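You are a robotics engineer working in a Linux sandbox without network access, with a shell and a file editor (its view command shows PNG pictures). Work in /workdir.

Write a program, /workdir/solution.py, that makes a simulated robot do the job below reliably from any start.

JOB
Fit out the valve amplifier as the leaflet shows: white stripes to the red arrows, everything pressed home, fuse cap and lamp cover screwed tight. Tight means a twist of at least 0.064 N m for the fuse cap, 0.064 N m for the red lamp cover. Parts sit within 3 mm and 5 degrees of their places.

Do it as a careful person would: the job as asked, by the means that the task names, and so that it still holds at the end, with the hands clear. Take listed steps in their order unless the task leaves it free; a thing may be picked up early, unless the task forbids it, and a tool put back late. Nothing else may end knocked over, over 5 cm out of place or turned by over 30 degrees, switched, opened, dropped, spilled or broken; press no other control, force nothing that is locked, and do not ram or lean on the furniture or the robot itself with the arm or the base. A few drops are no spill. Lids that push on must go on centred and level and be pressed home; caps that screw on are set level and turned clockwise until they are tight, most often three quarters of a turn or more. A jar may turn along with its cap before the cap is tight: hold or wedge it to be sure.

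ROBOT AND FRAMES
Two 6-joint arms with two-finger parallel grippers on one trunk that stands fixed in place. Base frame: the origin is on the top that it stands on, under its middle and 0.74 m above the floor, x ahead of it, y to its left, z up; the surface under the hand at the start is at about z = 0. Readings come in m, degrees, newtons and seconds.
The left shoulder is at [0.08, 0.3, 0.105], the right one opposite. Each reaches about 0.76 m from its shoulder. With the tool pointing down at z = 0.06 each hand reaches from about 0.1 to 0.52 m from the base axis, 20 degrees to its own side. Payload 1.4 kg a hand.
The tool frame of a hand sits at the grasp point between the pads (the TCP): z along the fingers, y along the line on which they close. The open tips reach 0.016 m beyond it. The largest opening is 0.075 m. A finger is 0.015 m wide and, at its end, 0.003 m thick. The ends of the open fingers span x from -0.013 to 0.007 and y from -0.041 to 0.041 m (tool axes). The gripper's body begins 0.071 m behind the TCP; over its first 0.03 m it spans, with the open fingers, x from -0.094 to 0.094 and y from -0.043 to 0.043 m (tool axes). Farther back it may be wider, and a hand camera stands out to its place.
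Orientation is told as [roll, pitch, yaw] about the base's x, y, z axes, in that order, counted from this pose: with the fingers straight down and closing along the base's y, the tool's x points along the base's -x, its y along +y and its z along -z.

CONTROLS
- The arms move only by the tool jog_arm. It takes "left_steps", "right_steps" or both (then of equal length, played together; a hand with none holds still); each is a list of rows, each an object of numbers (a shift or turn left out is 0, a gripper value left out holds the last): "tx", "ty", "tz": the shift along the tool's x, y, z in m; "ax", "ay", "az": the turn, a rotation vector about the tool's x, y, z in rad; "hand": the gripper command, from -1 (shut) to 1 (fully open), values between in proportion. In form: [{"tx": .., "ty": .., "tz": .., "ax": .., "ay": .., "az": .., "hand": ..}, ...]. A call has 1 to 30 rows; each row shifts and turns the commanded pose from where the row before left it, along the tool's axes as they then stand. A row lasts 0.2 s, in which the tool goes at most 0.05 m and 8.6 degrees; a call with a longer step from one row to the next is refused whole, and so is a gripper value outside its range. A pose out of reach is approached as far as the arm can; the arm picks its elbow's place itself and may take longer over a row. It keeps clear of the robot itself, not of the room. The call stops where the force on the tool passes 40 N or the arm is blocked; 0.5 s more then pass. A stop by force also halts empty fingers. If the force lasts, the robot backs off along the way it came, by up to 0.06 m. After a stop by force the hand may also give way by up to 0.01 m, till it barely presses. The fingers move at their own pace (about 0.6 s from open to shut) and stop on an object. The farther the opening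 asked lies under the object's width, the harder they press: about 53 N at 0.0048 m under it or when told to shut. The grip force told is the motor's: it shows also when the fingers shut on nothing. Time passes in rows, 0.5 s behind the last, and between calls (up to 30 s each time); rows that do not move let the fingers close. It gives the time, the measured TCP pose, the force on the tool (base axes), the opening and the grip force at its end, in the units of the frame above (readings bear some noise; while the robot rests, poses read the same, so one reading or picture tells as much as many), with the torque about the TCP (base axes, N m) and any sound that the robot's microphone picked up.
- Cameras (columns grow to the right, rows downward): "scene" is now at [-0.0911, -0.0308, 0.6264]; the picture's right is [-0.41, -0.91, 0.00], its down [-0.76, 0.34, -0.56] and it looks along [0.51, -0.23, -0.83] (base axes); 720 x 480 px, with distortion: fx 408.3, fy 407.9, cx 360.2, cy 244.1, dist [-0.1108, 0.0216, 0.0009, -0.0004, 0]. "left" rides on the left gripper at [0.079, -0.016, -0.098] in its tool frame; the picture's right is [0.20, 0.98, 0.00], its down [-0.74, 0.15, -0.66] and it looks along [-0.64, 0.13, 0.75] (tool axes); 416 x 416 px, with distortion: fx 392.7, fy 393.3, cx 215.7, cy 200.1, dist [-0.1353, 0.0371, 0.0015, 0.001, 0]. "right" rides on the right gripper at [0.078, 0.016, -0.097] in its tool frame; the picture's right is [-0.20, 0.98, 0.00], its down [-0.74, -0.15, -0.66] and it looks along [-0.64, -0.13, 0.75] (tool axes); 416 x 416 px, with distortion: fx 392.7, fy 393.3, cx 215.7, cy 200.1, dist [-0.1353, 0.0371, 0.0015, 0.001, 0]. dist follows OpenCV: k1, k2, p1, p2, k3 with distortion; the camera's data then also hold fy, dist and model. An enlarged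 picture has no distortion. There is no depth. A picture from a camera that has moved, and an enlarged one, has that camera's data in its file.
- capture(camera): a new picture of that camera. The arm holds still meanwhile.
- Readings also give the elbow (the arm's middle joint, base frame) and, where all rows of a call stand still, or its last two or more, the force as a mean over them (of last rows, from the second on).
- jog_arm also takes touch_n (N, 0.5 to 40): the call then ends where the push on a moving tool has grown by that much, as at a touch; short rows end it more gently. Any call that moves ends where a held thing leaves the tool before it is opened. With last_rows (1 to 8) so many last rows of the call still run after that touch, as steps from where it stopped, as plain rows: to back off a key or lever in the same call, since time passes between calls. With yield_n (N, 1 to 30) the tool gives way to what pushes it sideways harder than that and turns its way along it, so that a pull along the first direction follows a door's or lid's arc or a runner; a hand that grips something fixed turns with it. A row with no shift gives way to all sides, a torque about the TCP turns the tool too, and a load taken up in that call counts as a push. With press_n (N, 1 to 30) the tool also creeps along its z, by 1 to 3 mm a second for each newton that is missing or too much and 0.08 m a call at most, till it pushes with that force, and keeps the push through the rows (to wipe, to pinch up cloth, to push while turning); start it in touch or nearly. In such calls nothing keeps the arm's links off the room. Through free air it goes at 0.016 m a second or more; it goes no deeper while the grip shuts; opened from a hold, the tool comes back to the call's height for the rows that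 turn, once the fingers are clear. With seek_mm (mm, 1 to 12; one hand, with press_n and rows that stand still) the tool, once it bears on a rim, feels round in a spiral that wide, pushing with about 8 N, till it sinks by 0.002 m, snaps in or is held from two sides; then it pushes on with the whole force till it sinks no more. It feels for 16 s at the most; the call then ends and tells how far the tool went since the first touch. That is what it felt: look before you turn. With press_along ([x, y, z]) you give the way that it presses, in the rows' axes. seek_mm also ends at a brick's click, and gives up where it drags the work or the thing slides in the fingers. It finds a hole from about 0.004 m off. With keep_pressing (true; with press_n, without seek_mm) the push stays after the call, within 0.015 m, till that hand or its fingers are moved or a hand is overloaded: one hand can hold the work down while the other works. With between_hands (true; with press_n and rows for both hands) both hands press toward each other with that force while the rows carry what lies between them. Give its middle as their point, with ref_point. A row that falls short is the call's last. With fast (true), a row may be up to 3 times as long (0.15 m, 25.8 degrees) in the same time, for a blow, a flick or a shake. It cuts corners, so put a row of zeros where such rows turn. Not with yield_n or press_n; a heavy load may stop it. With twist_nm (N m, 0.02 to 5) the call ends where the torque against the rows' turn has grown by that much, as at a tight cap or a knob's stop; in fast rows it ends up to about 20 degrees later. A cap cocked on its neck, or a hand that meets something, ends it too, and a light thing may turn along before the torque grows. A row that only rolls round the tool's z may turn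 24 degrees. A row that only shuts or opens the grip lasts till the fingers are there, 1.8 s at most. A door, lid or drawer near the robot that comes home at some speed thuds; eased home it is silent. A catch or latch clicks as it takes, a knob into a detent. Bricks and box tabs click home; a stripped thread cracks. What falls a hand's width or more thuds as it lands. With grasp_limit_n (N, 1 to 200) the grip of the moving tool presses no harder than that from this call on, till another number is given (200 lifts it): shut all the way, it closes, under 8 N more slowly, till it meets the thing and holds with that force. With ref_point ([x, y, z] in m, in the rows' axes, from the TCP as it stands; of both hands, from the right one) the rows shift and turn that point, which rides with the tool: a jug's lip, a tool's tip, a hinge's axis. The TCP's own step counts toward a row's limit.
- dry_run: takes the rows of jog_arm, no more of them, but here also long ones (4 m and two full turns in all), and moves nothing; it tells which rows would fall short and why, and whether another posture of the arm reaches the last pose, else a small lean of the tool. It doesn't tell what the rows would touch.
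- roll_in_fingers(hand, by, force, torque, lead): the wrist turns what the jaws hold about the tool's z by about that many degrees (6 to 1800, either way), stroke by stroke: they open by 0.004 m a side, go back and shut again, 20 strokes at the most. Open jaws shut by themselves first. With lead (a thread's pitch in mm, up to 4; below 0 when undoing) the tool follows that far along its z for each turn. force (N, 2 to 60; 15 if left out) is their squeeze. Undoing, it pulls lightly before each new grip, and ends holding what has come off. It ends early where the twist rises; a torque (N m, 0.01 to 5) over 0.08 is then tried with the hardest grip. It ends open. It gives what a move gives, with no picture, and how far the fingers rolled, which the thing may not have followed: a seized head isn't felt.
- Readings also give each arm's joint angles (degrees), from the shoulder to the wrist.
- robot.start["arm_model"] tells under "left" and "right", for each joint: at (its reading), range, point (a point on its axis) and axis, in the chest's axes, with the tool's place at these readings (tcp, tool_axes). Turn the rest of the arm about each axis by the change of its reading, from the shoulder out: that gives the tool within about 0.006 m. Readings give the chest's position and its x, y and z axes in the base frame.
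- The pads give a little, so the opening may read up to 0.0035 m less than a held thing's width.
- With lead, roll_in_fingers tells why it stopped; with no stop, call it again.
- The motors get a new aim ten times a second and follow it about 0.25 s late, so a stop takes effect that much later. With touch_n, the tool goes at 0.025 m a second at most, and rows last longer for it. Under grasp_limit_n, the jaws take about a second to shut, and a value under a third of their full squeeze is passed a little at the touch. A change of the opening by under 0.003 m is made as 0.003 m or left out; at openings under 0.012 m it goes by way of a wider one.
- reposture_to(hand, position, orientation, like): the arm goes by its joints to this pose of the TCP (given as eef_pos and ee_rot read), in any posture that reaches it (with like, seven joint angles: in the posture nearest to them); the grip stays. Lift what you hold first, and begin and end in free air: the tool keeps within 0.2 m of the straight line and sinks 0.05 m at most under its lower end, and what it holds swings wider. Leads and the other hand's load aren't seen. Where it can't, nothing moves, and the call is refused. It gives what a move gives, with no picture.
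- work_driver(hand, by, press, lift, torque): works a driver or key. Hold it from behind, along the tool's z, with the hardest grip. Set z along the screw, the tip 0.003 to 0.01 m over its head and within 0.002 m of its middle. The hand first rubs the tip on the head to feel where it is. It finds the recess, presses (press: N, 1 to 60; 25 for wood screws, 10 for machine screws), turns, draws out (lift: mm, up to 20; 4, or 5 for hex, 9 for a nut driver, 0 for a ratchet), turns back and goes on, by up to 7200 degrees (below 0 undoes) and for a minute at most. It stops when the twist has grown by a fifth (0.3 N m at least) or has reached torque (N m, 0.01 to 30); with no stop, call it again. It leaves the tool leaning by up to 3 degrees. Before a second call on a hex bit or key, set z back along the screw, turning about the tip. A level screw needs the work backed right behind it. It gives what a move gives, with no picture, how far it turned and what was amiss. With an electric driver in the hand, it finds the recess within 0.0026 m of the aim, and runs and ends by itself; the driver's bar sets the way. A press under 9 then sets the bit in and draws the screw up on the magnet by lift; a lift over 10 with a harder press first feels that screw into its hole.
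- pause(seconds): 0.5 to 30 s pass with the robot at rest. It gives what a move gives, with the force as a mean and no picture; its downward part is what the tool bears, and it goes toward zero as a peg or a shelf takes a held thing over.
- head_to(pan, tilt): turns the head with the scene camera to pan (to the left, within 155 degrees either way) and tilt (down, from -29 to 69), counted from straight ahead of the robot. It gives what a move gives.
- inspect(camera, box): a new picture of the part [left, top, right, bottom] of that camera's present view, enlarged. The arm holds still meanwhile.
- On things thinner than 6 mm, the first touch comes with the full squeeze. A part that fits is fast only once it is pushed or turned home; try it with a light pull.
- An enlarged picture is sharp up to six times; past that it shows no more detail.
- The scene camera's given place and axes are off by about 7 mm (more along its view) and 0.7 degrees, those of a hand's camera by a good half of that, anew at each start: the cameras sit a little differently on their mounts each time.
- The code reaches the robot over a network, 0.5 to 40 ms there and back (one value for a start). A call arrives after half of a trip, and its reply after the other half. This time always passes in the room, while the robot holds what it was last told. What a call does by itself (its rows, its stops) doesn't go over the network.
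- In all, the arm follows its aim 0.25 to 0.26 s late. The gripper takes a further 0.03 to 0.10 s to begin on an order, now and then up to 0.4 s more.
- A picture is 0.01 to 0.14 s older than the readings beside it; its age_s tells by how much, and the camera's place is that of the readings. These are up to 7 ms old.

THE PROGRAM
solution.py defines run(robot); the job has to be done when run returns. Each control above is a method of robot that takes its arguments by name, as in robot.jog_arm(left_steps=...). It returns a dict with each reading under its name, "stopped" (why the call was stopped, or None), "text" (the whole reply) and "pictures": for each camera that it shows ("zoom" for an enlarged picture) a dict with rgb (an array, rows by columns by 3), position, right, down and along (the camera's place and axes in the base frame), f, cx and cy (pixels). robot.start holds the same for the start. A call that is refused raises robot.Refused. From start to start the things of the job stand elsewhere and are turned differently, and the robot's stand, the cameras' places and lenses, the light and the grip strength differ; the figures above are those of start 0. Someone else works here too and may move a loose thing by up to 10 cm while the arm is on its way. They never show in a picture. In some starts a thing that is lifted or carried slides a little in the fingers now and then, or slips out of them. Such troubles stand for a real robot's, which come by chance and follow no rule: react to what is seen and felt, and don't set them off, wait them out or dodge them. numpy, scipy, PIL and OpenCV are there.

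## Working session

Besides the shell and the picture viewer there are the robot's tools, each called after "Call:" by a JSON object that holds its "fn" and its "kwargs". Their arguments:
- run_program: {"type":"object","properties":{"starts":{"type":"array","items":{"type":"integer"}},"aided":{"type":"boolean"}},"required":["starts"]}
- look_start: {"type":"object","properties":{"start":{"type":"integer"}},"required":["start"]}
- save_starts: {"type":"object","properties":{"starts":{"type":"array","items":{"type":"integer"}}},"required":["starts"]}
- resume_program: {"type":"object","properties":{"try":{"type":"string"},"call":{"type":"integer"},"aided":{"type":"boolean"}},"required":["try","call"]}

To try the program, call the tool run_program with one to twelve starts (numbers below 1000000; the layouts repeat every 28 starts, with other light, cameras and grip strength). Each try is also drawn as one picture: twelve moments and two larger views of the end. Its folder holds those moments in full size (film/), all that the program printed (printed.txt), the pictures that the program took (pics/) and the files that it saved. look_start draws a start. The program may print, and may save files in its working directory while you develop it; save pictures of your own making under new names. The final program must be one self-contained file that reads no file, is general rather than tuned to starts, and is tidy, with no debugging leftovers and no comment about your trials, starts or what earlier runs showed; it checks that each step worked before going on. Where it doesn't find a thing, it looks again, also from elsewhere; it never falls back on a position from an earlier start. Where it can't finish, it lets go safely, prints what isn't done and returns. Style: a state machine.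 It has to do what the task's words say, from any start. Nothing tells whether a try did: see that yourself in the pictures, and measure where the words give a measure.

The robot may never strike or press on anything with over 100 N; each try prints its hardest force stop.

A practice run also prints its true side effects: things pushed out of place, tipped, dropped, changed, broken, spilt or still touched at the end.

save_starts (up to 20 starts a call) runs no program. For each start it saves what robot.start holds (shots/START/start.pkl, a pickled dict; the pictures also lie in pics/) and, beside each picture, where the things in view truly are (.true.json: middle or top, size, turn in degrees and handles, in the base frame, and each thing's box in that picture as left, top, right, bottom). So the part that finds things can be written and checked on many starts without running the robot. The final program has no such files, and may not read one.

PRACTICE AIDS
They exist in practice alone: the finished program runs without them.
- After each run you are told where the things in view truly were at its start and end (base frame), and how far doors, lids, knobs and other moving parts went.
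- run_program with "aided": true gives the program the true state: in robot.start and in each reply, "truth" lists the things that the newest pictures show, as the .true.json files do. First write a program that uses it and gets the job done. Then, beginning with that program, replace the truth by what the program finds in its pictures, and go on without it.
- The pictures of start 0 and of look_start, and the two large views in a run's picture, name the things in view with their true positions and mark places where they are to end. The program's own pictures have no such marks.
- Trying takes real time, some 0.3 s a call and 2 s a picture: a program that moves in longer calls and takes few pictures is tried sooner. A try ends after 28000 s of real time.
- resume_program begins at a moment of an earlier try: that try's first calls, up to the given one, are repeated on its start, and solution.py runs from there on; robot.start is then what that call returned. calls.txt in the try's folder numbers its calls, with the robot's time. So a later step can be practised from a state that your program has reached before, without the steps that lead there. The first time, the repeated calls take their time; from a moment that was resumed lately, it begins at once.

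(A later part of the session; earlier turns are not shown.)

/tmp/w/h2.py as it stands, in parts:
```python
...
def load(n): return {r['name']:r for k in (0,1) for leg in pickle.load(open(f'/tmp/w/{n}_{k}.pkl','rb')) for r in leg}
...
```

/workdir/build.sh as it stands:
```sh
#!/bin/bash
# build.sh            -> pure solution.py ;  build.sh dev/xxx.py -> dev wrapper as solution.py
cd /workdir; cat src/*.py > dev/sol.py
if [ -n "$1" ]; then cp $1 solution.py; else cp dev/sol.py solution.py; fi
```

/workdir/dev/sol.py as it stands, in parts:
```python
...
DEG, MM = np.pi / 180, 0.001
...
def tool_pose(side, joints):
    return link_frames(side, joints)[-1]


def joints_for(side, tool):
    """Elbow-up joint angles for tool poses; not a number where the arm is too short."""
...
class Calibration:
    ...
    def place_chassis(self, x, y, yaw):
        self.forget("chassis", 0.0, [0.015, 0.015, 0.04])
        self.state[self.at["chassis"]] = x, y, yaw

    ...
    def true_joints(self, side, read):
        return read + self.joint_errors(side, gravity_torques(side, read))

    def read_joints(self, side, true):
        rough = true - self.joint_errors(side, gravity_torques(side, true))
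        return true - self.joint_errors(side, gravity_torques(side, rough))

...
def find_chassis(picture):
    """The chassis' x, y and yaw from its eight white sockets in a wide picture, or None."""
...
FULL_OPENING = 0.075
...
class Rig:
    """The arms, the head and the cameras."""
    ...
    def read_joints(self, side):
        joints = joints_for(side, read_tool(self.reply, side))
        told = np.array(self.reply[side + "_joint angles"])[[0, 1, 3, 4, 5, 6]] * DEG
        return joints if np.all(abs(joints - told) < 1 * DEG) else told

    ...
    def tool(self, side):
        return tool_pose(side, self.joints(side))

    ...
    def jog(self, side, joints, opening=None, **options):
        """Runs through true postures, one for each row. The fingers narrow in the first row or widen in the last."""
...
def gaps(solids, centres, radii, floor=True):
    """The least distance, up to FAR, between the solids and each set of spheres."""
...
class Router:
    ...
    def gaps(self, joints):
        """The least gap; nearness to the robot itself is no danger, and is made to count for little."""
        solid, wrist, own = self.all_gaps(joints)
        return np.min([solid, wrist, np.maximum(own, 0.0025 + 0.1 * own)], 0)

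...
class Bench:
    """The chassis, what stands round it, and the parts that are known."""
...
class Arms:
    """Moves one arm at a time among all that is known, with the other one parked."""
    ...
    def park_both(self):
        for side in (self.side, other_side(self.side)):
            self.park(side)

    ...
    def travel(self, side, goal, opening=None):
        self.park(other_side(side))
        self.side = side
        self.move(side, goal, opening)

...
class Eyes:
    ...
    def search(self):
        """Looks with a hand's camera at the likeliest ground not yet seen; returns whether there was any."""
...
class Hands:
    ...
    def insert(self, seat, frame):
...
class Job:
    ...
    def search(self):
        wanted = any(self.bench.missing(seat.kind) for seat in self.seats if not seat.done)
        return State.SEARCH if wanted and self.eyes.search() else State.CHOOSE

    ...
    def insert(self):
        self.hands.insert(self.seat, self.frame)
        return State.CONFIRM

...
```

Call:
{"fn": "run_program", "kwargs": {"starts": [0,1,2,4], "aided": true}}

```text
start 0: the program crashed; ended at 34 s after 34 calls; force stops 1, the hardest at 40 N; side effects: none; picture: runs/035_start0/film.png
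truly, at the start (base frame, m): white fuse middle [0.283, -0.529, 0.024], turned -86.0 degrees; pilot bulb middle [0.181, -0.356, 0.013], turned -17.0 degrees; tall valve middle [0.213, -0.066, 0.015], turned 26.0 degrees; tall valve middle [0.15, 0.044, 0.015], turned -47.0 degrees; rectifier valve middle [0.391, 0.041, 0.063], turned -90.0 degrees; blue capacitor middle [0.541, 0.01, 0.017], turned -58.0 degrees; blue capacitor middle [0.465, -0.098, 0.016], turned -145.0 degrees; short valve middle [0.126, -0.209, 0.014], turned -171.0 degrees; short valve middle [0.487, -0.154, 0.014], turned -94.0 degrees; short valve middle [0.475, -0.213, 0.014], turned 36.0 degrees; valve shield middle [0.474, -0.571, 0.025], turned -74.0 degrees; valve shield middle [0.344, -0.703, 0.018], turned -149.0 degrees; valve shield middle [0.166, -0.663, 0.018], turned 175.0 degrees; fuse cap middle [0.609, -0.657, 0.009], turned 76.0 degrees; cream knob middle [0.433, -0.689, 0.009], turned 165.0 degrees; cream knob middle [0.19, -0.559, 0.009], turned -74.0 degrees
truly, at the end (base frame, m): white fuse middle [0.283, -0.529, 0.024], turned -86.0 degrees; pilot bulb middle [0.181, -0.356, 0.013], turned -17.0 degrees; tall valve middle [0.213, -0.066, 0.015], turned 26.0 degrees; tall valve middle [0.15, 0.044, 0.015], turned -47.0 degrees; rectifier valve middle [0.391, 0.041, 0.063], turned -90.0 degrees; blue capacitor middle [0.541, 0.01, 0.017], turned -58.0 degrees; blue capacitor middle [0.465, -0.098, 0.016], turned -145.0 degrees; short valve middle [0.126, -0.209, 0.014], turned -171.0 degrees; short valve middle [0.487, -0.154, 0.014], turned -94.0 degrees; short valve middle [0.475, -0.213, 0.014], turned 36.0 degrees; valve shield middle [0.474, -0.571, 0.025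], turned -74.0 degrees; valve shield middle [0.344, -0.703, 0.018], turned -149.0 degrees; valve shield middle [0.166, -0.663, 0.018], turned 175.0 degrees; fuse cap middle [0.609, -0.657, 0.009], turned 76.0 degrees; cream knob middle [0.433, -0.689, 0.009], turned 165.0 degrees; cream knob middle [0.392, -0.563, 0.017], turned 74.0 degrees
Traceback (most recent call last):
  File "solution.py", line 13, in run
    go(np.array([-80,0,80,60,85,0])*DEG,8,fast=True); go(P,8,fast=True)
                                                      ~~^^^^^^^^^^^^^^^
  File "solution.py", line 9, in go
    rig.jog(side,np.linspace(c0,q,n+1)[1:],**k)
    ~~~~~~~^^^^^^^^^^^^^^^^^^^^^^^^^^^^^^^^^^^^
  File "/workdir/dev/sol.py", line 685, in jog
    raise Trouble(f"the {side} arm has stopped: {reply['stopped']}")
sol.Trouble: the right arm has stopped: stopped in row 7 (right hand): the force on the tool passed its limit at 40 N (the readings are from after the stop); the commanded pose is now the measured one

start 1: the program crashed; ended at 33 s after 34 calls; force stops 1, the hardest at 41 N; side effects: none; picture: runs/035_start1/film.png
truly, at the start (base frame, m): white fuse middle [0.268, -0.538, 0.024], turned -90.0 degrees; tall valve middle [0.533, 0.03, 0.015], turned -57.0 degrees; tall valve middle [0.157, 0.087, 0.015], turned -118.0 degrees; rectifier valve middle [0.512, -0.041, 0.018], turned -169.0 degrees; blue capacitor middle [0.347, 0.122, 0.017], turned 86.0 degrees; blue capacitor middle [0.483, -0.178, 0.017], turned -32.0 degrees; short valve middle [0.171, -0.176, 0.014], turned 6.0 degrees; short valve middle [0.122, -0.045, 0.014], turned 176.0 degrees; short valve middle [0.055, -0.114, 0.014], turned -87.0 degrees; valve shield middle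 [0.58, -0.596, 0.017], turned -179.0 degrees; valve shield middle [0.419, -0.601, 0.026], turned -160.0 degrees; valve shield middle [0.484, -0.266, 0.018], turned 77.0 degrees; fuse cap middle [0.606, -0.634, 0.009], turned 49.0 degrees; red lamp cover middle [0.325, -0.543, 0.016], turned 108.0 degrees; cream knob middle [0.144, -0.321, 0.009], turned 171.0 degrees; cream knob middle [0.329, -0.702, 0.009], turned 132.0 degrees
truly, at the end (base frame, m): tall valve middle [0.533, 0.03, 0.015], turned -57.0 degrees; tall valve middle [0.157, 0.087, 0.015], turned -118.0 degrees; rectifier valve middle [0.512, -0.041, 0.018], turned -169.0 degrees; blue capacitor middle [0.347, 0.122, 0.017], turned 86.0 degrees; blue capacitor middle [0.483, -0.178, 0.017], turned -32.0 degrees; short valve middle [0.171, -0.176, 0.014], turned 6.0 degrees; short valve middle [0.122, -0.045, 0.014], turned 176.0 degrees; short valve middle [0.055, -0.114, 0.014], turned -87.0 degrees; valve shield middle [0.58, -0.596, 0.017], turned -179.0 degrees; valve shield middle [0.419, -0.601, 0.026], turned -160.0 degrees; valve shield middle [0.484, -0.266, 0.018], turned 77.0 degrees; red lamp cover middle [0.325, -0.543, 0.016], turned 108.0 degrees; cream knob middle [0.144, -0.321, 0.009], turned 171.0 degrees; cream knob middle [0.129, -0.518, 0.009], turned 10.0 degrees; red t-shirt middle [0.44, 0.229, 0.028], its own corners (two of the hem, then the upper outer ends) [[0.377, 0.247, 0.002], [0.406, 0.16, 0.002], [0.436, 0.133, 0.001], [0.396, 0.311, 0.001]], the middle of its top edge [0.539, 0.208, 0.002], 20% lying open; valve rack middle [0.36, 0.01, 0.011], turned -90.0 degrees
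Traceback (most recent call last):
  File "solution.py", line 13, in run
    go(np.array([-80,0,80,60,85,0])*DEG,8,fast=True); go(P,8,fast=True)
                                                      ~~^^^^^^^^^^^^^^^
  File "solution.py", line 9, in go
    rig.jog(side,np.linspace(c0,q,n+1)[1:],**k)
    ~~~~~~~^^^^^^^^^^^^^^^^^^^^^^^^^^^^^^^^^^^^
  File "/workdir/dev/sol.py", line 685, in jog
    raise Trouble(f"the {side} arm has stopped: {reply['stopped']}")
sol.Trouble: the right arm has stopped: stopped in row 7 (right hand): the force on the tool passed its limit at 41 N (the readings are from after the stop); the commanded pose is now the measured one

start 2: the program crashed; ended at 1 s after 1 calls; force stops 0; side effects: none; picture: runs/035_start2/film.png
truly, at the start (base frame, m): white fuse middle [0.268, -0.188, 0.024], turned -90.0 degrees; pilot bulb middle [0.397, -0.225, 0.021], turned 85.0 degrees; tall valve middle [0.161, 0.404, 0.015], turned 171.0 degrees; tall valve middle [0.391, 0.329, 0.058], turned -90.0 degrees; rectifier valve middle [0.204, 0.466, 0.017], turned 93.0 degrees; blue capacitor middle [0.514, 0.323, 0.017], turned -17.0 degrees; blue capacitor middle [0.47, 0.249, 0.017], turned 152.0 degrees; short valve middle [0.206, 0.201, 0.014], turned -166.0 degrees; short valve middle [0.136, 0.022, 0.014], turned 166.0 degrees; short valve middle [0.573, 0.398, 0.014], turned 95.0 degrees; valve shield middle [0.549, -0.231, 0.018], turned -41.0 degrees; valve shield middle [0.472, -0.112, 0.018], turned -27.0 degrees; valve shield middle [0.049, -0.149, 0.018], turned 138.0 degrees; fuse cap middle [0.145, -0.227, 0.009], turned 176.0 degrees; red lamp cover middle [0.281, -0.217, 0.016], turned 15.0 degrees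; cream knob middle [0.439, -0.354, 0.009], turned -171.0 degrees
truly, at the end (base frame, m): pilot bulb middle [0.397, -0.225, 0.021], turned 85.0 degrees; tall valve middle [0.161, 0.404, 0.015], turned 171.0 degrees; tall valve middle [0.391, 0.329, 0.058], turned -90.0 degrees; rectifier valve middle [0.204, 0.466, 0.017], turned 93.0 degrees; blue capacitor middle [0.514, 0.323, 0.017], turned -17.0 degrees; blue capacitor middle [0.47, 0.249, 0.017], turned 152.0 degrees; short valve middle [0.206, 0.201, 0.014], turned -166.0 degrees; short valve middle [0.136, 0.022, 0.014], turned 166.0 degrees; short valve middle [0.573, 0.398, 0.014], turned 95.0 degrees; valve shield middle [0.549, -0.231, 0.018], turned -41.0 degrees; valve shield middle [0.472, -0.112, 0.018], turned -27.0 degrees; valve shield middle [0.049, -0.149, 0.018], turned 138.0 degrees; fuse cap middle [0.145, -0.227, 0.009], turned 176.0 degrees; red lamp cover middle [0.281, -0.217, 0.016], turned 15.0 degrees; cream knob middle [0.439, -0.354, 0.009], turned -171.0 degrees; cream knob middle [0.176, -0.145, 0.009], turned 11.0 degrees
Traceback (most recent call last):
  File "solution.py", line 13, in run
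    go(np.array([-80,0,80,60,85,0])*DEG,8,fast=True); go(P,8,fast=True)
    ~~^^^^^^^^^^^^^^^^^^^^^^^^^^^^^^^^^^^^^^^^^^^^^^
  File "solution.py", line 9, in go
    rig.jog(side,np.linspace(c0,q,n+1)[1:],**k)
    ~~~~~~~^^^^^^^^^^^^^^^^^^^^^^^^^^^^^^^^^^^^
  File "/workdir/dev/sol.py", line 685, in jog
    raise Trouble(f"the {side} arm has stopped: {reply['stopped']}")
sol.Trouble: the right arm has stopped: stopped in row 4 (right hand): the arm was blocked (forearm on something outside); the commanded pose is now the measured one

start 4: the program crashed; ended at 2 s after 1 calls; force stops 0; side effects: none; picture: runs/035_start4/film.png
truly, at the start (base frame, m): white fuse middle [0.268, -0.338, 0.024], turned -90.0 degrees; tall valve middle [0.242, 0.317, 0.015], turned 75.0 degrees; tall valve middle [0.391, 0.179, 0.058], turned -90.0 degrees; rectifier valve middle [0.152, -0.003, 0.017], turned 77.0 degrees; blue capacitor middle [0.542, 0.299, 0.017], turned 40.0 degrees; blue capacitor middle [0.484, 0.081, 0.016], turned -121.0 degrees; short valve middle [0.157, 0.156, 0.014], turned -141.0 degrees; short valve middle [0.477, 0.036, 0.014], turned -117.0 degrees; short valve middle [0.568, 0.19, 0.014], turned 21.0 degrees; valve shield middle [0.217, -0.225, 0.018], turned -174.0 degrees; valve shield middle [0.443, -0.517, 0.018], turned -42.0 degrees; valve shield middle [0.551, -0.402, 0.018], turned 106.0 degrees; red lamp cover middle [0.341, -0.298, 0.013], turned 91.0 degrees; cream knob middle [0.369, -0.507, 0.009], turned 46.0 degrees; cream knob middle [0.137, -0.215, 0.009], turned 85.0 degrees; cream knob middle [0.485, -0.282, 0.009], turned 18.0 degrees
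truly, at the end (base frame, m): white fuse middle [0.268, -0.338, 0.024], turned -90.0 degrees; tall valve middle [0.242, 0.317, 0.015], turned 75.0 degrees; tall valve middle [0.391, 0.179, 0.058], turned -90.0 degrees; rectifier valve middle [0.152, -0.003, 0.017], turned 77.0 degrees; blue capacitor middle [0.542, 0.299, 0.017], turned 40.0 degrees; blue capacitor middle [0.484, 0.081, 0.016], turned -121.0 degrees; short valve middle [0.157, 0.156, 0.014], turned -141.0 degrees; short valve middle [0.477, 0.036, 0.014], turned -117.0 degrees; short valve middle [0.568, 0.19, 0.014], turned 21.0 degrees; valve shield middle [0.217, -0.225, 0.018], turned -174.0 degrees; valve shield middle [0.443, -0.517, 0.018], turned -42.0 degrees; valve shield middle [0.551, -0.402, 0.018], turned 106.0 degrees; red lamp cover middle [0.341, -0.298, 0.013], turned 91.0 degrees; cream knob middle [0.369, -0.507, 0.009], turned 46.0 degrees; cream knob middle [0.137, -0.215, 0.009], turned 85.0 degrees; valve rack middle [0.36, 0.21, 0.011], turned -90.0 degrees
Traceback (most recent call last):
  File "solution.py", line 13, in run
    go(np.array([-80,0,80,60,85,0])*DEG,8,fast=True); go(P,8,fast=True)
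    ~~^^^^^^^^^^^^^^^^^^^^^^^^^^^^^^^^^^^^^^^^^^^^^^
  File "solution.py", line 9, in go
    rig.jog(side,np.linspace(c0,q,n+1)[1:],**k)
    ~~~~~~~^^^^^^^^^^^^^^^^^^^^^^^^^^^^^^^^^^^^
  File "/workdir/dev/sol.py", line 685, in jog
    raise Trouble(f"the {side} arm has stopped: {reply['stopped']}")
sol.Trouble: the right arm has stopped: stopped in row 7 (right hand): the arm was blocked (forearm on something outside); the commanded pose is now the measured one
```

```bash
cd /workdir; cat > dev/w_fric.py <<'E'
import sys; sys.path.insert(0,'/workdir/dev')
from sol import *
import pickle
def run(robot):
    rig=Rig(robot); side='right'; rng=np.random.default_rng(0); out=[]
    rig.calibration.place_chassis(*find_chassis(rig.lenses['scene'])); bench=Bench(rig.calibration.chassis); arms=Arms(rig,bench); arms.park_both()
    def go(q,n=1,**k):
        a0=rig.read_joints(side); c0=joints_for(side,rig.commanded[side]); t0=rig.calibration.true_joints(side,c0)
        rig.jog(side,np.linspace(t0,q,n+1)[1:],**k)
        out.append((c0,a0,joints_for(side,rig.commanded[side]),rig.read_joints(side),n))
    router=arms.router(side,FULL_OPENING)
    for P in ([-90,10,85,55,52,80],[-35,45,35,35,103,12],[-30,0,85,75,85,-43]):
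        P=np.array(P)*DEG
        while router.gaps(P[None])[0]<.045 and abs(P[0])>.05: P[0]*=.8; P[1]-=1*DEG
        if router.gaps(P[None])[0]<.045: continue
        arms.travel(side,P); q=P.copy(); print(P/DEG,rig.tool(side)[:3,3])
        for k in range(30):
            q=P+np.clip(q-P+rng.choice([-1,1],6)*rng.choice([0,.15,.3,.6,1,1.5],6)*DEG,-2*DEG,2*DEG)
            go(q,1+k%2)
        pickle.dump(out,open('fric.pkl','wb'))
E
./build.sh dev/w_fric.py
```

```text
(no output)
```

Call:
{"fn": "run_program", "kwargs": {"starts": [0,1,2], "aided": true}}

```text
start 0: the program ran to its end; ended at 90 s after 95 calls; force stops 0; side effects: none; picture: runs/036_start0/film.png
truly, at the start (base frame, m): white fuse middle [0.283, -0.529, 0.024], turned -86.0 degrees; pilot bulb middle [0.181, -0.356, 0.013], turned -17.0 degrees; tall valve middle [0.213, -0.066, 0.015], turned 26.0 degrees; tall valve middle [0.15, 0.044, 0.015], turned -47.0 degrees; rectifier valve middle [0.391, 0.041, 0.063], turned -90.0 degrees; blue capacitor middle [0.541, 0.01, 0.017], turned -58.0 degrees; blue capacitor middle [0.465, -0.098, 0.016], turned -145.0 degrees; short valve middle [0.126, -0.209, 0.014], turned -171.0 degrees; short valve middle [0.487, -0.154, 0.014], turned -94.0 degrees; short valve middle [0.475, -0.213, 0.014], turned 36.0 degrees; valve shield middle [0.474, -0.571, 0.025], turned -74.0 degrees; valve shield middle [0.344, -0.703, 0.018], turned -149.0 degrees; valve shield middle [0.166, -0.663, 0.018], turned 175.0 degrees; fuse cap middle [0.609, -0.657, 0.009], turned 76.0 degrees; cream knob middle [0.433, -0.689, 0.009], turned 165.0 degrees; cream knob middle [0.19, -0.559, 0.009], turned -74.0 degrees
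truly, at the end (base frame, m): pilot bulb middle [0.181, -0.356, 0.013], turned -17.0 degrees; tall valve middle [0.213, -0.066, 0.015], turned 26.0 degrees; tall valve middle [0.15, 0.044, 0.015], turned -47.0 degrees; rectifier valve middle [0.391, 0.041, 0.063], turned -90.0 degrees; blue capacitor middle [0.541, 0.01, 0.017], turned -58.0 degrees; blue capacitor middle [0.465, -0.098, 0.016], turned -145.0 degrees; short valve middle [0.126, -0.209, 0.014], turned -171.0 degrees; short valve middle [0.487, -0.154, 0.014], turned -94.0 degrees; short valve middle [0.475, -0.213, 0.014], turned 36.0 degrees; valve shield middle [0.474, -0.571, 0.025], turned -74.0 degrees; valve shield middle [0.166, -0.663, 0.018], turned 175.0 degrees; fuse cap middle [0.609, -0.657, 0.009], turned 76.0 degrees; cream knob middle [0.433, -0.689, 0.009], turned 165.0 degrees; cream knob middle [0.104, -0.464, 0.009], turned -35.0 degrees; cream knob middle [0.392, -0.563, 0.017], turned 74.0 degrees; amplifier parts board middle [0.378, -0.563, 0.01], turned -86.0 degrees
[-72.   9.  85.  55.  52.  80.] [ 0.31418865 -0.63138039  0.25301415]
[-35.  45.  35.  35. 103.  12.] [ 0.55948791 -0.68908941  0.25550548]
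[-30.   0.  85.  75.  85. -43.] [ 0.3227762  -0.47360913  0.20941833]

start 1: the program ran to its end; ended at 88 s after 95 calls; force stops 0; side effects: none; picture: runs/036_start1/film.png
truly, at the start (base frame, m): white fuse middle [0.268, -0.538, 0.024], turned -90.0 degrees; tall valve middle [0.533, 0.03, 0.015], turned -57.0 degrees; tall valve middle [0.157, 0.087, 0.015], turned -118.0 degrees; rectifier valve middle [0.512, -0.041, 0.018], turned -169.0 degrees; blue capacitor middle [0.347, 0.122, 0.017], turned 86.0 degrees; blue capacitor middle [0.483, -0.178, 0.017], turned -32.0 degrees; short valve middle [0.171, -0.176, 0.014], turned 6.0 degrees; short valve middle [0.122, -0.045, 0.014], turned 176.0 degrees; short valve middle [0.055, -0.114, 0.014], turned -87.0 degrees; valve shield middle [0.58, -0.596, 0.017], turned -179.0 degrees; valve shield middle [0.419, -0.601, 0.026], turned -160.0 degrees; valve shield middle [0.484, -0.266, 0.018], turned 77.0 degrees; fuse cap middle [0.606, -0.634, 0.009], turned 49.0 degrees; red lamp cover middle [0.325, -0.543, 0.016], turned 108.0 degrees; cream knob middle [0.144, -0.321, 0.009], turned 171.0 degrees; cream knob middle [0.329, -0.702, 0.009], turned 132.0 degrees
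truly, at the end (base frame, m): tall valve middle [0.533, 0.03, 0.015], turned -57.0 degrees; tall valve middle [0.157, 0.087, 0.015], turned -118.0 degrees; rectifier valve middle [0.512, -0.041, 0.018], turned -169.0 degrees; blue capacitor middle [0.347, 0.122, 0.017], turned 86.0 degrees; blue capacitor middle [0.483, -0.178, 0.017], turned -32.0 degrees; short valve middle [0.171, -0.176, 0.014], turned 6.0 degrees; short valve middle [0.122, -0.045, 0.014], turned 176.0 degrees; short valve middle [0.055, -0.114, 0.014], turned -87.0 degrees; valve shield middle [0.58, -0.596, 0.017], turned -179.0 degrees; valve shield middle [0.419, -0.601, 0.026], turned -160.0 degrees; valve shield middle [0.484, -0.266, 0.018], turned 77.0 degrees; fuse cap middle [0.606, -0.634, 0.009], turned 49.0 degrees; red lamp cover middle [0.325, -0.543, 0.016], turned 108.0 degrees; cream knob middle [0.144, -0.321, 0.009], turned 171.0 degrees; cream knob middle [0.129, -0.518, 0.009], turned 10.0 degrees; amplifier parts board middle [0.36, -0.578, 0.01], turned -90.0 degrees
[-72.   9.  85.  55.  52.  80.] [ 0.3133844  -0.6313662   0.25052027]
[-35.  45.  35.  35. 103.  12.] [ 0.56332305 -0.68741709  0.25697023]
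[-30.   0.  85.  75.  85. -43.] [ 0.32259511 -0.47270863  0.21132795]

start 2: the program ran to its end; ended at 33 s after 33 calls; force stops 0; side effects: none; picture: runs/036_start2/film.png
truly, at the start (base frame, m): white fuse middle [0.268, -0.188, 0.024], turned -90.0 degrees; pilot bulb middle [0.397, -0.225, 0.021], turned 85.0 degrees; tall valve middle [0.161, 0.404, 0.015], turned 171.0 degrees; tall valve middle [0.391, 0.329, 0.058], turned -90.0 degrees; rectifier valve middle [0.204, 0.466, 0.017], turned 93.0 degrees; blue capacitor middle [0.514, 0.323, 0.017], turned -17.0 degrees; blue capacitor middle [0.47, 0.249, 0.017], turned 152.0 degrees; short valve middle [0.206, 0.201, 0.014], turned -166.0 degrees; short valve middle [0.136, 0.022, 0.014], turned 166.0 degrees; short valve middle [0.573, 0.398, 0.014], turned 95.0 degrees; valve shield middle [0.549, -0.231, 0.018], turned -41.0 degrees; valve shield middle [0.472, -0.112, 0.018], turned -27.0 degrees; valve shield middle [0.049, -0.149, 0.018], turned 138.0 degrees; fuse cap middle [0.145, -0.227, 0.009], turned 176.0 degrees; red lamp cover middle [0.281, -0.217, 0.016], turned 15.0 degrees; cream knob middle [0.439, -0.354, 0.009], turned -171.0 degrees
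truly, at the end (base frame, m): white fuse middle [0.268, -0.188, 0.024], turned -90.0 degrees; pilot bulb middle [0.397, -0.225, 0.021], turned 85.0 degrees; tall valve middle [0.161, 0.404, 0.015], turned 171.0 degrees; tall valve middle [0.391, 0.329, 0.058], turned -90.0 degrees; rectifier valve middle [0.204, 0.466, 0.017], turned 93.0 degrees; blue capacitor middle [0.514, 0.323, 0.017], turned -17.0 degrees; blue capacitor middle [0.47, 0.249, 0.017], turned 152.0 degrees; short valve middle [0.206, 0.201, 0.014], turned -166.0 degrees; short valve middle [0.136, 0.022, 0.014], turned 166.0 degrees; short valve middle [0.573, 0.398, 0.014], turned 95.0 degrees; valve shield middle [0.549, -0.231, 0.018], turned -41.0 degrees; valve shield middle [0.472, -0.112, 0.018], turned -27.0 degrees; valve shield middle [0.049, -0.149, 0.018], turned 138.0 degrees; fuse cap middle [0.145, -0.227, 0.009], turned 176.0 degrees; red lamp cover middle [0.281, -0.217, 0.016], turned 15.0 degrees; cream knob middle [0.439, -0.354, 0.009], turned -171.0 degrees
[-3.95824186 -4.         85.         55.         52.         80.        ] [ 0.41947638 -0.18683002  0.33086338]
```

```bash
cd /workdir; cat > /tmp/w/fr.py <<'E'
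import pickle,numpy as np,sys
np.set_printoptions(precision=2,suppress=True,linewidth=200)
D=np.pi/180
for s in (0,1,2):
    o=pickle.load(open('runs/036_start%d/fric.pkl'%s,'rb'))
    for b in range(0,len(o),30):
        c0,a0,c1,a1=(np.array([r[k] for r in o[b:b+30]])/D for k in range(4))
        off=c1-a1; mv=a1-a0
        up=[np.median(off[mv[:,j]>.25,j]) for j in range(6)]; dn=[np.median(off[mv[:,j]<-.25,j]) for j in range(6)]
        su=[np.std(off[mv[:,j]>.25,j]) for j in range(6)]; sd=[np.std(off[mv[:,j]<-.25,j]) for j in range(6)]
        print(s,b//30,'up',np.array(up),'dn',np.array(dn),'sd',np.array(su),np.array(sd))
o=pickle.load(open('runs/036_start0/fric.pkl','rb'))
for j in (0,1,4):
  print('joint',j)
  for r in o[30:60]:
    c0,a0,c1,a1=(x[j]/D for x in r[:4]); print('  dc %5.2f off0 %5.2f -> moved %5.2f off %5.2f n %d'%(c1-c0,c0-a0,a1-a0,c1-a1,r[4]))
E
python /tmp/w/fr.py
```

```text
0 0 up [ 0.19  0.31 -0.15 -0.13  0.24 -0.01] dn [-0.18 -0.35  0.08 -0.05 -0.28 -0.04] sd [0.12 0.23 0.28 0.26 0.15 0.16] [0.06 0.15 0.19 0.38 0.14 0.23]
0 1 up [ 0.16  0.21 -1.08 -0.11  0.04  0.19] dn [-0.15  0.29  0.21  0.53 -0.15 -0.24] sd [0.18 0.45 0.5  0.44 0.18 0.12] [0.08 0.37 0.58 0.59 0.1  0.11]
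0 2 up [ 0.1   0.22 -0.05  0.01  0.18  0.22] dn [-0.   -0.36 -0.09 -0.19 -0.12 -0.13] sd [0.12 0.17 0.17 0.2  0.23 0.13] [0.13 0.19 0.18 0.16 0.17 0.11]
1 0 up [-0.    0.19  0.22  0.04  0.03 -0.08] dn [-0.22 -0.39  0.16 -0.09 -0.37 -0.14] sd [0.11 0.28 0.24 0.38 0.12 0.06] [0.1  0.16 0.17 0.19 0.12 0.14]
1 1 up [ 0.09 -0.72  0.77 -0.89  0.06  0.21] dn [-0.15 -0.47  1.36 -0.05 -0.12 -0.17] sd [0.14 0.47 0.81 0.54 0.25 0.08] [0.04 0.42 1.18 0.47 0.19 0.11]
1 2 up [0.17 0.18 0.08 0.07 0.08 0.16] dn [ 0.01 -0.38  0.09 -0.34 -0.08 -0.03] sd [0.16 0.12 0.17 0.24 0.09 0.17] [0.13 0.27 0.33 0.18 0.   0.1 ]
2 0 up [ 0.14  0.2  -0.31  0.03  0.28  0.04] dn [-0.09 -0.11 -0.15 -0.05 -0.38  0.04] sd [0.17 0.19 0.22 0.29 0.21 0.19] [0.1  0.18 0.21 0.34 0.21 0.17]
joint 0
  dc  0.24 off0  0.30 -> moved  0.29 off  0.25 n 1
  dc  1.00 off0  0.25 -> moved  1.10 off  0.15 n 2
  dc  0.00 off0  0.15 -> moved  0.06 off  0.08 n 1
  dc  1.00 off0  0.08 -> moved  0.82 off  0.26 n 2
  dc -0.00 off0  0.26 -> moved  0.03 off  0.23 n 1
  dc -1.00 off0  0.23 -> moved -0.69 off -0.08 n 2
  dc -0.24 off0 -0.08 -> moved -0.19 off -0.14 n 1
  dc  1.00 off0 -0.14 -> moved  0.35 off  0.51 n 2
  dc  0.24 off0  0.51 -> moved  0.34 off  0.41 n 1
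  dc -1.00 off0  0.41 -> moved -0.44 off -0.15 n 2
  dc  0.36 off0 -0.15 -> moved  0.29 off -0.08 n 1
  dc  0.63 off0 -0.08 -> moved  0.38 off  0.17 n 2
  dc  0.01 off0  0.17 -> moved -0.11 off  0.29 n 1
  dc -0.08 off0  0.29 -> moved  0.08 off  0.12 n 2
  dc -0.53 off0  0.12 -> moved -0.26 off -0.15 n 1
  dc -0.51 off0 -0.15 -> moved -0.49 off -0.17 n 2
  dc -0.62 off0 -0.17 -> moved -0.71 off -0.07 n 1
  dc  0.00 off0 -0.07 -> moved -0.06 off -0.01 n 2
  dc  1.50 off0 -0.01 -> moved  1.34 off  0.15 n 1
  dc  0.24 off0  0.15 -> moved  0.25 off  0.14 n 2
  dc  0.00 off0  0.14 -> moved  0.04 off  0.11 n 1
  dc  0.00 off0  0.11 -> moved -0.04 off  0.14 n 2
  dc -0.03 off0  0.14 -> moved -0.18 off  0.29 n 1
  dc -0.14 off0  0.29 -> moved  0.16 off -0.01 n 2
  dc -1.37 off0 -0.01 -> moved -1.05 off -0.34 n 1
  dc  0.41 off0 -0.34 -> moved  0.06 off  0.01 n 2
  dc -0.95 off0  0.01 -> moved -0.74 off -0.20 n 1
  dc -0.20 off0 -0.20 -> moved -0.23 off -0.18 n 2
  dc -0.00 off0 -0.18 -> moved -0.14 off -0.04 n 1
  dc  0.30 off0 -0.04 -> moved  0.35 off -0.09 n 2
joint 1
  dc  1.00 off0  0.19 -> moved  0.61 off  0.58 n 1
  dc -0.60 off0  0.58 -> moved -0.31 off  0.29 n 2
  dc  0.54 off0  0.29 -> moved  0.20 off  0.62 n 1
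  dc  0.19 off0  0.62 -> moved  0.43 off  0.38 n 2
  dc  0.02 off0  0.38 -> moved -0.06 off  0.46 n 1
  dc -1.01 off0  0.46 -> moved -0.00 off -0.55 n 2
  dc  1.00 off0 -0.55 -> moved  0.91 off -0.46 n 1
  dc -0.58 off0 -0.46 -> moved -0.72 off -0.33 n 2
  dc  0.24 off0 -0.33 -> moved -0.19 off  0.10 n 1
  dc -1.00 off0  0.10 -> moved -1.35 off  0.45 n 2
  dc -0.30 off0  0.45 -> moved  0.20 off -0.04 n 1
  dc  1.53 off0 -0.04 -> moved  0.25 off  1.24 n 2
  dc  0.32 off0  1.24 -> moved  0.84 off  0.72 n 1
  dc  0.15 off0  0.72 -> moved  0.32 off  0.55 n 2
  dc -0.00 off0  0.55 -> moved -0.15 off  0.70 n 1
  dc  0.47 off0  0.70 -> moved  0.95 off  0.21 n 2
  dc  0.03 off0  0.21 -> moved -0.22 off  0.47 n 1
  dc -0.04 off0  0.47 -> moved  0.43 off -0.01 n 2
  dc  0.04 off0 -0.01 -> moved  0.06 off -0.02 n 1
  dc -1.49 off0 -0.02 -> moved -0.98 off -0.54 n 2
  dc  0.94 off0 -0.54 -> moved  0.31 off  0.09 n 1
  dc  0.36 off0  0.09 -> moved  0.18 off  0.27 n 2
  dc -0.00 off0  0.27 -> moved  0.13 off  0.14 n 1
  dc -0.30 off0  0.14 -> moved -0.65 off  0.50 n 2
  dc  0.44 off0  0.50 -> moved  0.97 off -0.04 n 1
  dc  0.06 off0 -0.04 -> moved -0.22 off  0.25 n 2
  dc -0.04 off0  0.25 -> moved  0.33 off -0.13 n 1
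  dc  0.04 off0 -0.13 -> moved -0.12 off  0.04 n 2
  dc -0.02 off0  0.04 -> moved -0.35 off  0.36 n 1
  dc -1.53 off0  0.36 -> moved -1.35 off  0.18 n 2
joint 4
  dc  1.07 off0  0.60 -> moved  1.30 off  0.36 n 1
  dc  1.01 off0  0.36 -> moved  1.32 off  0.05 n 2
  dc  0.00 off0  0.05 -> moved -0.04 off  0.09 n 1
  dc -0.01 off0  0.09 -> moved -0.07 off  0.15 n 2
  dc -0.02 off0  0.15 -> moved  0.00 off  0.12 n 1
  dc -0.00 off0  0.12 -> moved -0.07 off  0.19 n 2
  dc -0.03 off0  0.19 -> moved  0.11 off  0.05 n 1
  dc  0.03 off0  0.05 -> moved -0.25 off  0.33 n 2
  dc -1.09 off0  0.33 -> moved -0.47 off -0.28 n 1
  dc -0.61 off0 -0.28 -> moved -0.67 off -0.22 n 2
  dc -0.30 off0 -0.22 -> moved -0.32 off -0.20 n 1
  dc  0.61 off0 -0.20 -> moved  0.45 off -0.04 n 2
  dc -1.40 off0 -0.04 -> moved -1.48 off  0.03 n 1
  dc  0.91 off0  0.03 -> moved  0.65 off  0.29 n 2
  dc -0.05 off0  0.29 -> moved  0.29 off -0.04 n 1
  dc  0.00 off0 -0.04 -> moved -0.00 off -0.04 n 2
  dc -0.61 off0 -0.04 -> moved -0.61 off -0.04 n 1
  dc -0.25 off0 -0.04 -> moved -0.27 off -0.02 n 2
  dc  0.00 off0 -0.02 -> moved  0.12 off -0.15 n 1
  dc  0.34 off0 -0.15 -> moved -0.00 off  0.20 n 2
  dc  0.00 off0  0.20 -> moved  0.31 off -0.11 n 1
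  dc  0.21 off0 -0.11 -> moved -0.13 off  0.23 n 2
  dc  0.11 off0  0.23 -> moved -0.02 off  0.36 n 1
  dc -1.51 off0  0.36 -> moved -0.96 off -0.20 n 2
  dc  0.55 off0 -0.20 -> moved  0.33 off  0.03 n 1
  dc -0.50 off0  0.03 -> moved -0.37 off -0.11 n 2
  dc -0.10 off0 -0.11 -> moved -0.09 off -0.12 n 1
  dc  0.00 off0 -0.12 -> moved  0.06 off -0.19 n 2
  dc  1.03 off0 -0.19 -> moved  0.49 off  0.35 n 1
  dc -0.08 off0  0.35 -> moved  0.16 off  0.11 n 2
```

```bash
cd /workdir; cat > /tmp/w/fr2.py <<'E'
import pickle,numpy as np,sys
sys.path.insert(0,'/workdir/dev')
from sol import *
from scipy.optimize import least_squares
np.set_printoptions(precision=2,suppress=True,linewidth=200)
def res(L,o,raw=False):
    R=[]
    for b in range(0,len(o),30):
        a=o[b][1].copy()
        for c0,a0,c1,a1,n in o[b:b+30]:
            a=np.clip(a,c1-abs(L[:6])*DEG,c1+abs(L[:6])*DEG)
            P,T=tool_pose('right',a),tool_pose('right',a1)
            R.append(np.r_[(T[:3,3]-P[:3,3])*1000,Rotation.from_matrix(T[:3,:3]@P[:3,:3].T).as_rotvec()/DEG])
    R=np.array(R)
    return R if raw else (R*(1,1,1,4,4,4)).ravel()
for s in (0,1,2):
    o=pickle.load(open('runs/036_start%d/fric.pkl'%s,'rb'))
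    L=least_squares(res,np.full(6,.2),args=(o,),diff_step=.05).x
    print(s,'L',L)
    for name,l in (('fit',L),('zero',np.zeros(6)),('.3',np.full(6,.3))):
        R=res(l,o,True)
        print('  ',name,[ (R[b:b+30].std(0)) for b in range(0,len(o),30)])
    R=res(L,o,True); print('   mean',[R[b:b+30].mean(0) for b in range(0,len(o),30)]); print('   autocorr',np.array([np.corrcoef(R[1:,k],R[:-1,k])[0,1] for k in range(6)]))
E
python /tmp/w/fr2.py
```

```text
0 L [0.17 0.17 0.08 0.08 0.16 0.12]
   fit [array([0.72, 0.71, 1.31, 0.24, 0.14, 0.13]), array([0.89, 1.1 , 2.33, 0.17, 0.19, 0.13]), array([0.65, 0.65, 0.8 , 0.15, 0.24, 0.12])]
   zero [array([1.02, 1.24, 2.17, 0.37, 0.22, 0.2 ]), array([1.35, 1.71, 2.74, 0.19, 0.24, 0.22]), array([0.87, 0.85, 1.51, 0.22, 0.36, 0.24])]
   .3 [array([0.98, 0.97, 1.91, 0.37, 0.21, 0.22]), array([1.13, 1.49, 3.61, 0.29, 0.39, 0.2 ]), array([1.26, 0.91, 1.15, 0.23, 0.24, 0.26])]
   mean [array([ 0.1 , -0.14, -0.51,  0.07,  0.06,  0.05]), array([-0.37,  0.01, -1.37,  0.11,  0.12, -0.02]), array([-0.19, -0.18, -0.7 ,  0.1 ,  0.1 , -0.01])]
   autocorr [0.35 0.19 0.26 0.18 0.37 0.05]
1 L [0.13 0.16 0.15 0.1  0.18 0.12]
   fit [array([0.53, 0.7 , 1.57, 0.2 , 0.12, 0.09]), array([0.67, 1.06, 2.68, 0.19, 0.26, 0.14]), array([0.83, 0.67, 0.9 , 0.13, 0.19, 0.13])]
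   zero [array([0.88, 1.13, 2.28, 0.31, 0.22, 0.13]), array([1.13, 1.52, 3.18, 0.22, 0.32, 0.22]), array([1.15, 0.78, 1.48, 0.24, 0.33, 0.22])]
   .3 [array([0.98, 1.28, 1.97, 0.35, 0.17, 0.24]), array([1.24, 1.66, 3.24, 0.28, 0.38, 0.22]), array([1.14, 1.22, 1.36, 0.2 , 0.27, 0.29])]
   mean [array([ 0.41, -0.25, -0.92,  0.07,  0.12, -0.03]), array([ 1.  , -0.62, -1.77,  0.05,  0.2 , -0.06]), array([-0.24, -0.61, -0.54,  0.05,  0.14, -0.03])]
   autocorr [0.48 0.36 0.41 0.1  0.33 0.25]
2 L [0.13 0.15 0.13 0.11 0.2  0.12]
   fit [array([0.78, 0.69, 1.03, 0.13, 0.19, 0.15])]
   zero [array([1.11, 1.04, 1.41, 0.2 , 0.27, 0.21])]
   .3 [array([1.03, 1.19, 1.93, 0.19, 0.36, 0.24])]
   mean [array([-0.11, -0.21, -0.8 , -0.04,  0.06, -0.03])]
   autocorr [ 0.29  0.28  0.19  0.39 -0.11  0.08]
```

```bash
cd /workdir; awk '($1>=1128 && $1<=1150) || ($1>=1289 && $1<=1306)|| ($1>=1416 && $1<=1434)' runs/034_start0/log.txt | cut -c1-170; grep -h "take w" runs/03[0-4]_start*/log.txt | awk '{gsub(/[\[\]]/," "); print}' | awk '{m=sqrt($6*$6+$7*$7+$8*$8); if(m>5) print m, $0}' | sort -rn | head -30;  grep -h "take w" runs/03[0-4]_start*/log.txt | wc -l
```

```text
1133    check #129 q 0.74 moved [ 1.  -2.2 -0.2] stripe 0 or 1 
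1138    check #130 q 0.67 moved [-1.6  0.7  1.6] stripe 0 or 1 
1138    level 4.4 -> [-0.1  0.3 -0.5]
1138 approach cpu 1.2 
1142    take w 34.2 miss [-0.6 -9.1  3. ] F [-0.4 -0.9  1.1] g 52.7
1143    inhand #131 q 0.62 reg 0 stripe 1 d [-0.8  0.4  0. ] [0.4 0.9 0. ] foot [-184.2 -344.1   54.3] 
1143 grasp cpu 0.5 
1289 insert cpu 1.1 
1289    CONFIRM #144 valve shield q 0.62 d [-0.3  0.5  1.2] tilt 0.0  
1289 confirm cpu 0.3 
1289 choose cpu 2.1 === valve shield at [ 136.3 -292.9   26.9] stands 0 may_seat 1 cost 3.5 right
1295    check #145 q 0.71 moved [-2.2 -1.1 -0.7] stripe 0 or 1 
1297    check #146 q 0.73 moved [ 1.2  1.5 -0.7] stripe 0 or 1 
1297    level -0.5 -> [ 0.  -0.   0.1]
1297 approach cpu 1.2 
1302    take w 33.2 miss [ 7.6  0.6 -3.2] F [ 2.3 -1.2  1.2] g 52.7
1303    inhand #147 q 0.74 reg 0 stripe 1 d [-0.2  0.5  0.9] [-0.6 -0.3  0. ] foot [  83.8 -305.7   57.4] 
1303 grasp cpu 0.4 
1416 press cpu 0.5 
1416    CONFIRM #160 valve shield q 0.59 d [-1.2  0.6  0.4] tilt 0.2  
1416 confirm cpu 0.3 
1416 choose cpu 1.1 === valve shield at [   5.7 -428.5   21.8] stands 0 may_seat 1 cost 3.8 right
1422    check #161 q 0.77 moved [ 0.3 -0.8 -2.3] stripe 0 or 1 
1425    check #162 q 0.66 moved [-1.2  0.3  1.4] stripe 0 or 1 
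1425    level 3.4 -> [-0.1  0.2 -0.7]
1425 approach cpu 1.1 
1430    take w 34.2 miss [ 4.5 -8.5  3.1] F [ 2.  -0.3  1.2] g 53.2
1431    inhand #163 q 0.58 reg 0 stripe 1 d [-1.3 -2.6  2.6] [-1.3  1.6 -0. ] foot [ -26.  -394.1   47.9] 
1431 grasp cpu 0.4 
10.1049 1430    take w 34.2 miss   4.5 -8.5  3.1  F   2.  -0.3  1.2  g 53.2
9.60052 1142    take w 34.2 miss  -0.6 -9.1  3.   F  -0.4 -0.9  1.1  g 52.7
9.07359 1826    take w 0.0 miss  -3.   5.8 -6.3  F  -0.3  2.9  2.4  g 40.9
8.33427 1789    take w 18.2 miss  -7.7  2.4 -2.1  F   2.1 -1.7  0.1  g 52.2
8.32226 1775    take w 0.0 miss  -4.6  2.9 -6.3  F  -0.5  0.9  3.9  g 40.4
8.26801 1302    take w 33.2 miss   7.6  0.6 -3.2  F   2.3 -1.2  1.2  g 52.7
6.58559 1875    take w 14.6 miss   3.4 -4.5 -3.4  F   0.4  1.2 -0.9  g 52.7
5.69386  522    take w 32.0 miss   1.7 -1.2  5.3  F   1.8  0.4 -0.2  g 57.9
5.37029 1262    take w 33.8 miss  -5.2 -1.2  0.6  F   1.8 -1.2  0.7  g 52.2
5.02494 1603    take w 4.8 miss   4.  -1.4 -2.7  F  0.2 1.5 0.5  g 53.5
172
```

```bash
cd /workdir; sed -n 260,347p src/20_calibration.py; cat > /tmp/w/lv.py <<'E'
import re,glob,numpy as np,collections,sys
T=collections.defaultdict(list)
for f in sorted(glob.glob(sys.argv[1]+'/log.txt')):
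    k=None
    for l in open(f):
        m=re.search(r'=== (.*) at \[(.*)\] stands (\d) .* (left|right)',l)
        if m: k=(m[1],int(m[3])); side=m[4]; pos=np.array(m[2].split(),float)
        m=re.search(r'level (\S+) ->',l)
        if m: T[k].append((f.split('/')[1],side,float(m[1]),pos))
for k in sorted(T):
    by=collections.defaultdict(list)
    for r,s,v,p in T[k]: by[r[-2:]+s[0]].append(v)
    print(k,len(T[k]),'mean %.1f'%np.mean([e[2] for e in T[k]]),{r:[float(x) for x in v] for r,v in by.items()})
E
python /tmp/w/lv.py 'runs/034_*'
```

```text
            state, covariance, misses = self.fitted(picture, over_chassis, points, pixels, noise)
            count = int(np.sum(misses < 2.5 * noise))
            if count >= max(5, 0.6 * len(points)):
                self.state, self.covariance = state, covariance
            else:
                count = 0
        self.locate(picture)
        return count

    def take_in_rack(self, picture, rack, holes, pixels, doubt):
        """Refines the calibration and the rack's pose, which may be off by the doubt, from its holes; None if they disagree."""
        camera, noise = self.camera_model(picture), max(0.0003 / picture.scale_at(rack[:3, 3]), 0.5)
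        self.forget("rack", 0.0, [doubt, doubt, doubt / 0.15])
        self.forget(picture.camera + " passing", 0.9, 8 * self.PASSING["scene" if picture.camera == "scene" else "arm"])

        def moved(state):
            return rack @ flat_pose(*state[self.at["rack"]])

        state, covariance, misses = self.fitted(picture, lambda state: inverse(moved(state)) @ camera(state), holes, pixels, noise)
        if np.median(misses) > 3 * noise:
            return None
        self.state, self.covariance = state, covariance
        self.locate(picture)
        return moved(state)

    def take_in_fingertips(self, pictures, opening):
        """Refines a hand camera's mount from the open fingers, which are dark in all of its pictures."""
        lens, side, half, reach = pictures[0], pictures[0].camera, 26, 14
        shade = np.minimum(np.max([picture.rgb.max(2) for picture in pictures], 0), 110).astype(np.float32)
        state, covariance = self.state, self.covariance
        for _ in range(2):
            tips, pixels = [], []
            for outline in ((FINGERTIP + (0, opening / 2, 0)) * (1, sign, 1) for sign in (-1, 1)):
                corners = lens.project(outline, self.mount(side, state))
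                centre = np.round(corners[0] + (0, 15))
                drawing = np.full((8 * (2 * half + 1),) * 2, 255, np.uint8)
                cv2.fillPoly(drawing, [np.round(8 * (corners - centre + half) + 3.5).astype(np.int32)], 0)
                drawing = cv2.resize(drawing, None, fx=1 / 8, fy=1 / 8, interpolation=cv2.INTER_AREA).astype(np.float32)
                patch = cv2.getRectSubPix(shade, (2 * (half + reach) + 1,) * 2, tuple(centre))
                found = peak_of(cv2.matchTemplate(patch, drawing, cv2.TM_CCOEFF_NORMED))
                if found and found[0] > 0.85:
                    tips.append(outline[0])
                    pixels.append(corners[0] + found[1][::-1] - reach)
            if len(tips) < 2:
                return False
            state, covariance, _ = self.fitted(lens, functools.partial(self.mount, side), np.array(tips), np.array(pixels), 0.6)
        self.state, self.covariance = state, covariance
        return True

    def take_in_level(self, picture, point, level):
        """Refines the calibration from a point that is known to lie at a level; returns the change of the camera's pose."""
        camera, before = self.camera_model(picture), inverse(picture.frame)
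        height, measure = slopes(lambda state: apply(camera(state) @ before, point)[2], self.state)
        gain = self.covariance @ measure / (measure @ self.covariance @ measure + 0.0015 ** 2)
        self.state = self.state + gain * np.clip(level - height, -0.005, 0.005)
        self.covariance = self.covariance - np.outer(gain, measure @ self.covariance)
        self.locate(picture)
        return picture.frame @ before

    def fix_chassis(self):
        """From now on the chassis is where it is now thought to be, and all else is told against it."""
        index = self.at["chassis"]
        shared = self.covariance[:, index]
        self.covariance = self.covariance - shared @ np.linalg.solve(shared[index], shared.T) + 1e-14 * np.eye(len(self.state))


def read_tool(reply, side):
    turn = Rotation.from_euler("xyz", reply[side + "_ee_rot"], degrees=True).as_matrix()
    return pose(turn @ TOOL_DOWN, reply[side + "_eef_pos"])


def find_chassis(picture):
    """The chassis' x, y and yaw from its eight white sockets in a wide picture, or None."""
    step = 0.003
    grid = level_grid((0.0, 0.8), (-0.8, 0.8), SOCKET_Z, step)
    pixels = picture.project(grid)
    grey = sample(picture.rgb.min(2).astype(np.float32), pixels) * picture.holds(pixels)
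    socket = pattern(0.024, step, 0.5, [(0, 0, 0.0158, 1), (0, 0, 0.005, 0.4)])
    match = cv2.matchTemplate(np.pad(grey.astype(np.float32), len(socket) // 2), socket, cv2.TM_CCOEFF_NORMED)
    match = cv2.dilate(np.clip(np.nan_to_num(match), 0, 1), np.ones((2, 2))) ** 2
    best = (0.0, None)
    for yaw in np.arange(-45, 45.1, 1.5) * DEG:
        offsets = np.round(np.array(FRONT_SOCKETS + BACK_SOCKETS) @ axis_turn(2, yaw)[:2, :2].T / step).astype(int)
        total = sum(np.roll(match, -offset, (0, 1)) for offset in offsets)
        cell = np.unravel_index(np.argmax(total), total.shape)
        best = max(best, (total[cell], (*grid[cell][:2], yaw)), key=lambda entry: entry[0])
    return best[1] if best[0] > 2.5 else None

('blue capacitor', 0) 15 mean 1.7 {'t0r': [1.9, 1.5, 2.4], 't1r': [2.8, 6.6, 5.6, 6.0], 't2l': [0.7, 2.0, -0.7, 1.1], 't4r': [-4.1, 3.4], 't4l': [-0.8, -3.0]}
('blue capacitor', 1) 13 mean 1.0 {'t0r': [-1.7, 1.2, 1.2], 't1r': [2.4, 1.4, 1.4], 't2l': [0.5, -1.2, 0.6, -0.2], 't4r': [2.3], 't4l': [0.6, 4.2]}
('cream knob', 1) 16 mean 0.2 {'t0r': [1.0, 1.3, 0.1, 0.8], '17r': [1.9, -1.4, 0.1, 0.7], 't2l': [2.6], 't2r': [-0.5, -0.9, -0.6], 't4r': [-2.9, -0.8, 1.3, 0.4]}
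('fuse cap', 1) 19 mean -0.8 {'t0r': [0.7, 0.4, -0.2, 1.4, 0.4, 0.7, -1.2, -1.1], 't1r': [-3.3, -3.3, -2.7, -3.1, -3.0, -2.5, -2.1, 3.9], 't2r': [-1.5], 't4r': [1.3, 0.4]}
('pilot bulb', 1) 4 mean -0.8 {'t0r': [-0.6], 't1r': [0.5], 't2r': [-1.4], 't4r': [-1.7]}
('rectifier valve', 0) 7 mean -0.2 {'t1l': [1.7, -2.2, -0.9, -0.5], 't2l': [-0.1], 't4r': [1.0, -0.2]}
('rectifier valve', 1) 6 mean 1.0 {'t0r': [1.9], 't1l': [0.1], 't1r': [1.3, 0.3], 't2l': [0.7], 't4r': [1.9]}
('red lamp cover', 0) 13 mean -0.5 {'t0r': [1.0, 2.3, 1.8, 2.3], 't1r': [-1.4, 2.6], 't2r': [-0.6, 0.4], 't4r': [-4.2, -5.0, -0.0, -5.5, -0.0]}
('red lamp cover', 1) 4 mean 1.0 {'t0r': [0.8], 't1r': [2.2], 't2r': [1.1], 't4r': [0.0]}
('short valve', 0) 21 mean 0.7 {'t0r': [2.2, 0.4, 2.5, -0.4, 2.6, 1.3, 0.4], 't1r': [0.3, 3.9, 1.3], 't1l': [2.0], 't2l': [2.0, 2.4, -0.7, 1.0], 't4r': [-0.7], 't4l': [-0.3, 1.2, -2.7, -2.9, -1.9]}
('short valve', 1) 25 mean 0.5 {'t0r': [0.2, 0.2, 2.0, 1.5, 1.5, -0.6], 't1r': [1.3, 0.2, 1.1, 0.7], 't2l': [0.5, 0.8, 0.9, -0.2, -0.7], 't4l': [0.1, 0.6, 0.1, 0.7, -0.2, 1.4, 0.3, -0.4, 0.4, -0.7]}
('tall valve', 0) 8 mean 1.3 {'t0r': [1.9, 2.6], 't0l': [0.5, 1.4], 't1l': [2.1], 't1r': [2.0, -0.6], 't4l': [0.8]}
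('tall valve', 1) 16 mean 0.9 {'t0r': [1.1, 0.9, 0.1], 't1r': [1.2, 1.0, 2.1, 1.0, 1.3, 2.2, 1.9], 't2l': [-0.3, 0.5], 't4l': [-0.5, -0.2, 0.0, 1.7]}
('valve shield', 0) 24 mean 0.5 {'t0r': [4.4, -0.5, 3.4], 't0l': [-0.5, -0.7, -0.2], 't1r': [0.7, 1.8, -1.2, 2.7, -3.5, -2.3], 't2r': [0.8, 0.9, 1.3, 0.2, 0.3], 't2l': [1.9, 2.4], 't4r': [-0.8, -1.4, -0.2, -0.1], 't4l': [2.0]}
('valve shield', 1) 12 mean 2.6 {'t0r': [2.7, 2.9, 2.7], 't1r': [3.7, 3.4, 3.9], 't2l': [2.1, 3.7, 2.2], 't4l': [2.2], 't4r': [-2.2, 3.6]}
('white fuse', 1) 5 mean -0.7 {'t0r': [-0.2, 0.0], 't1r': [-1.2], 't2r': [-0.9], 't4r': [-1.1]}
```

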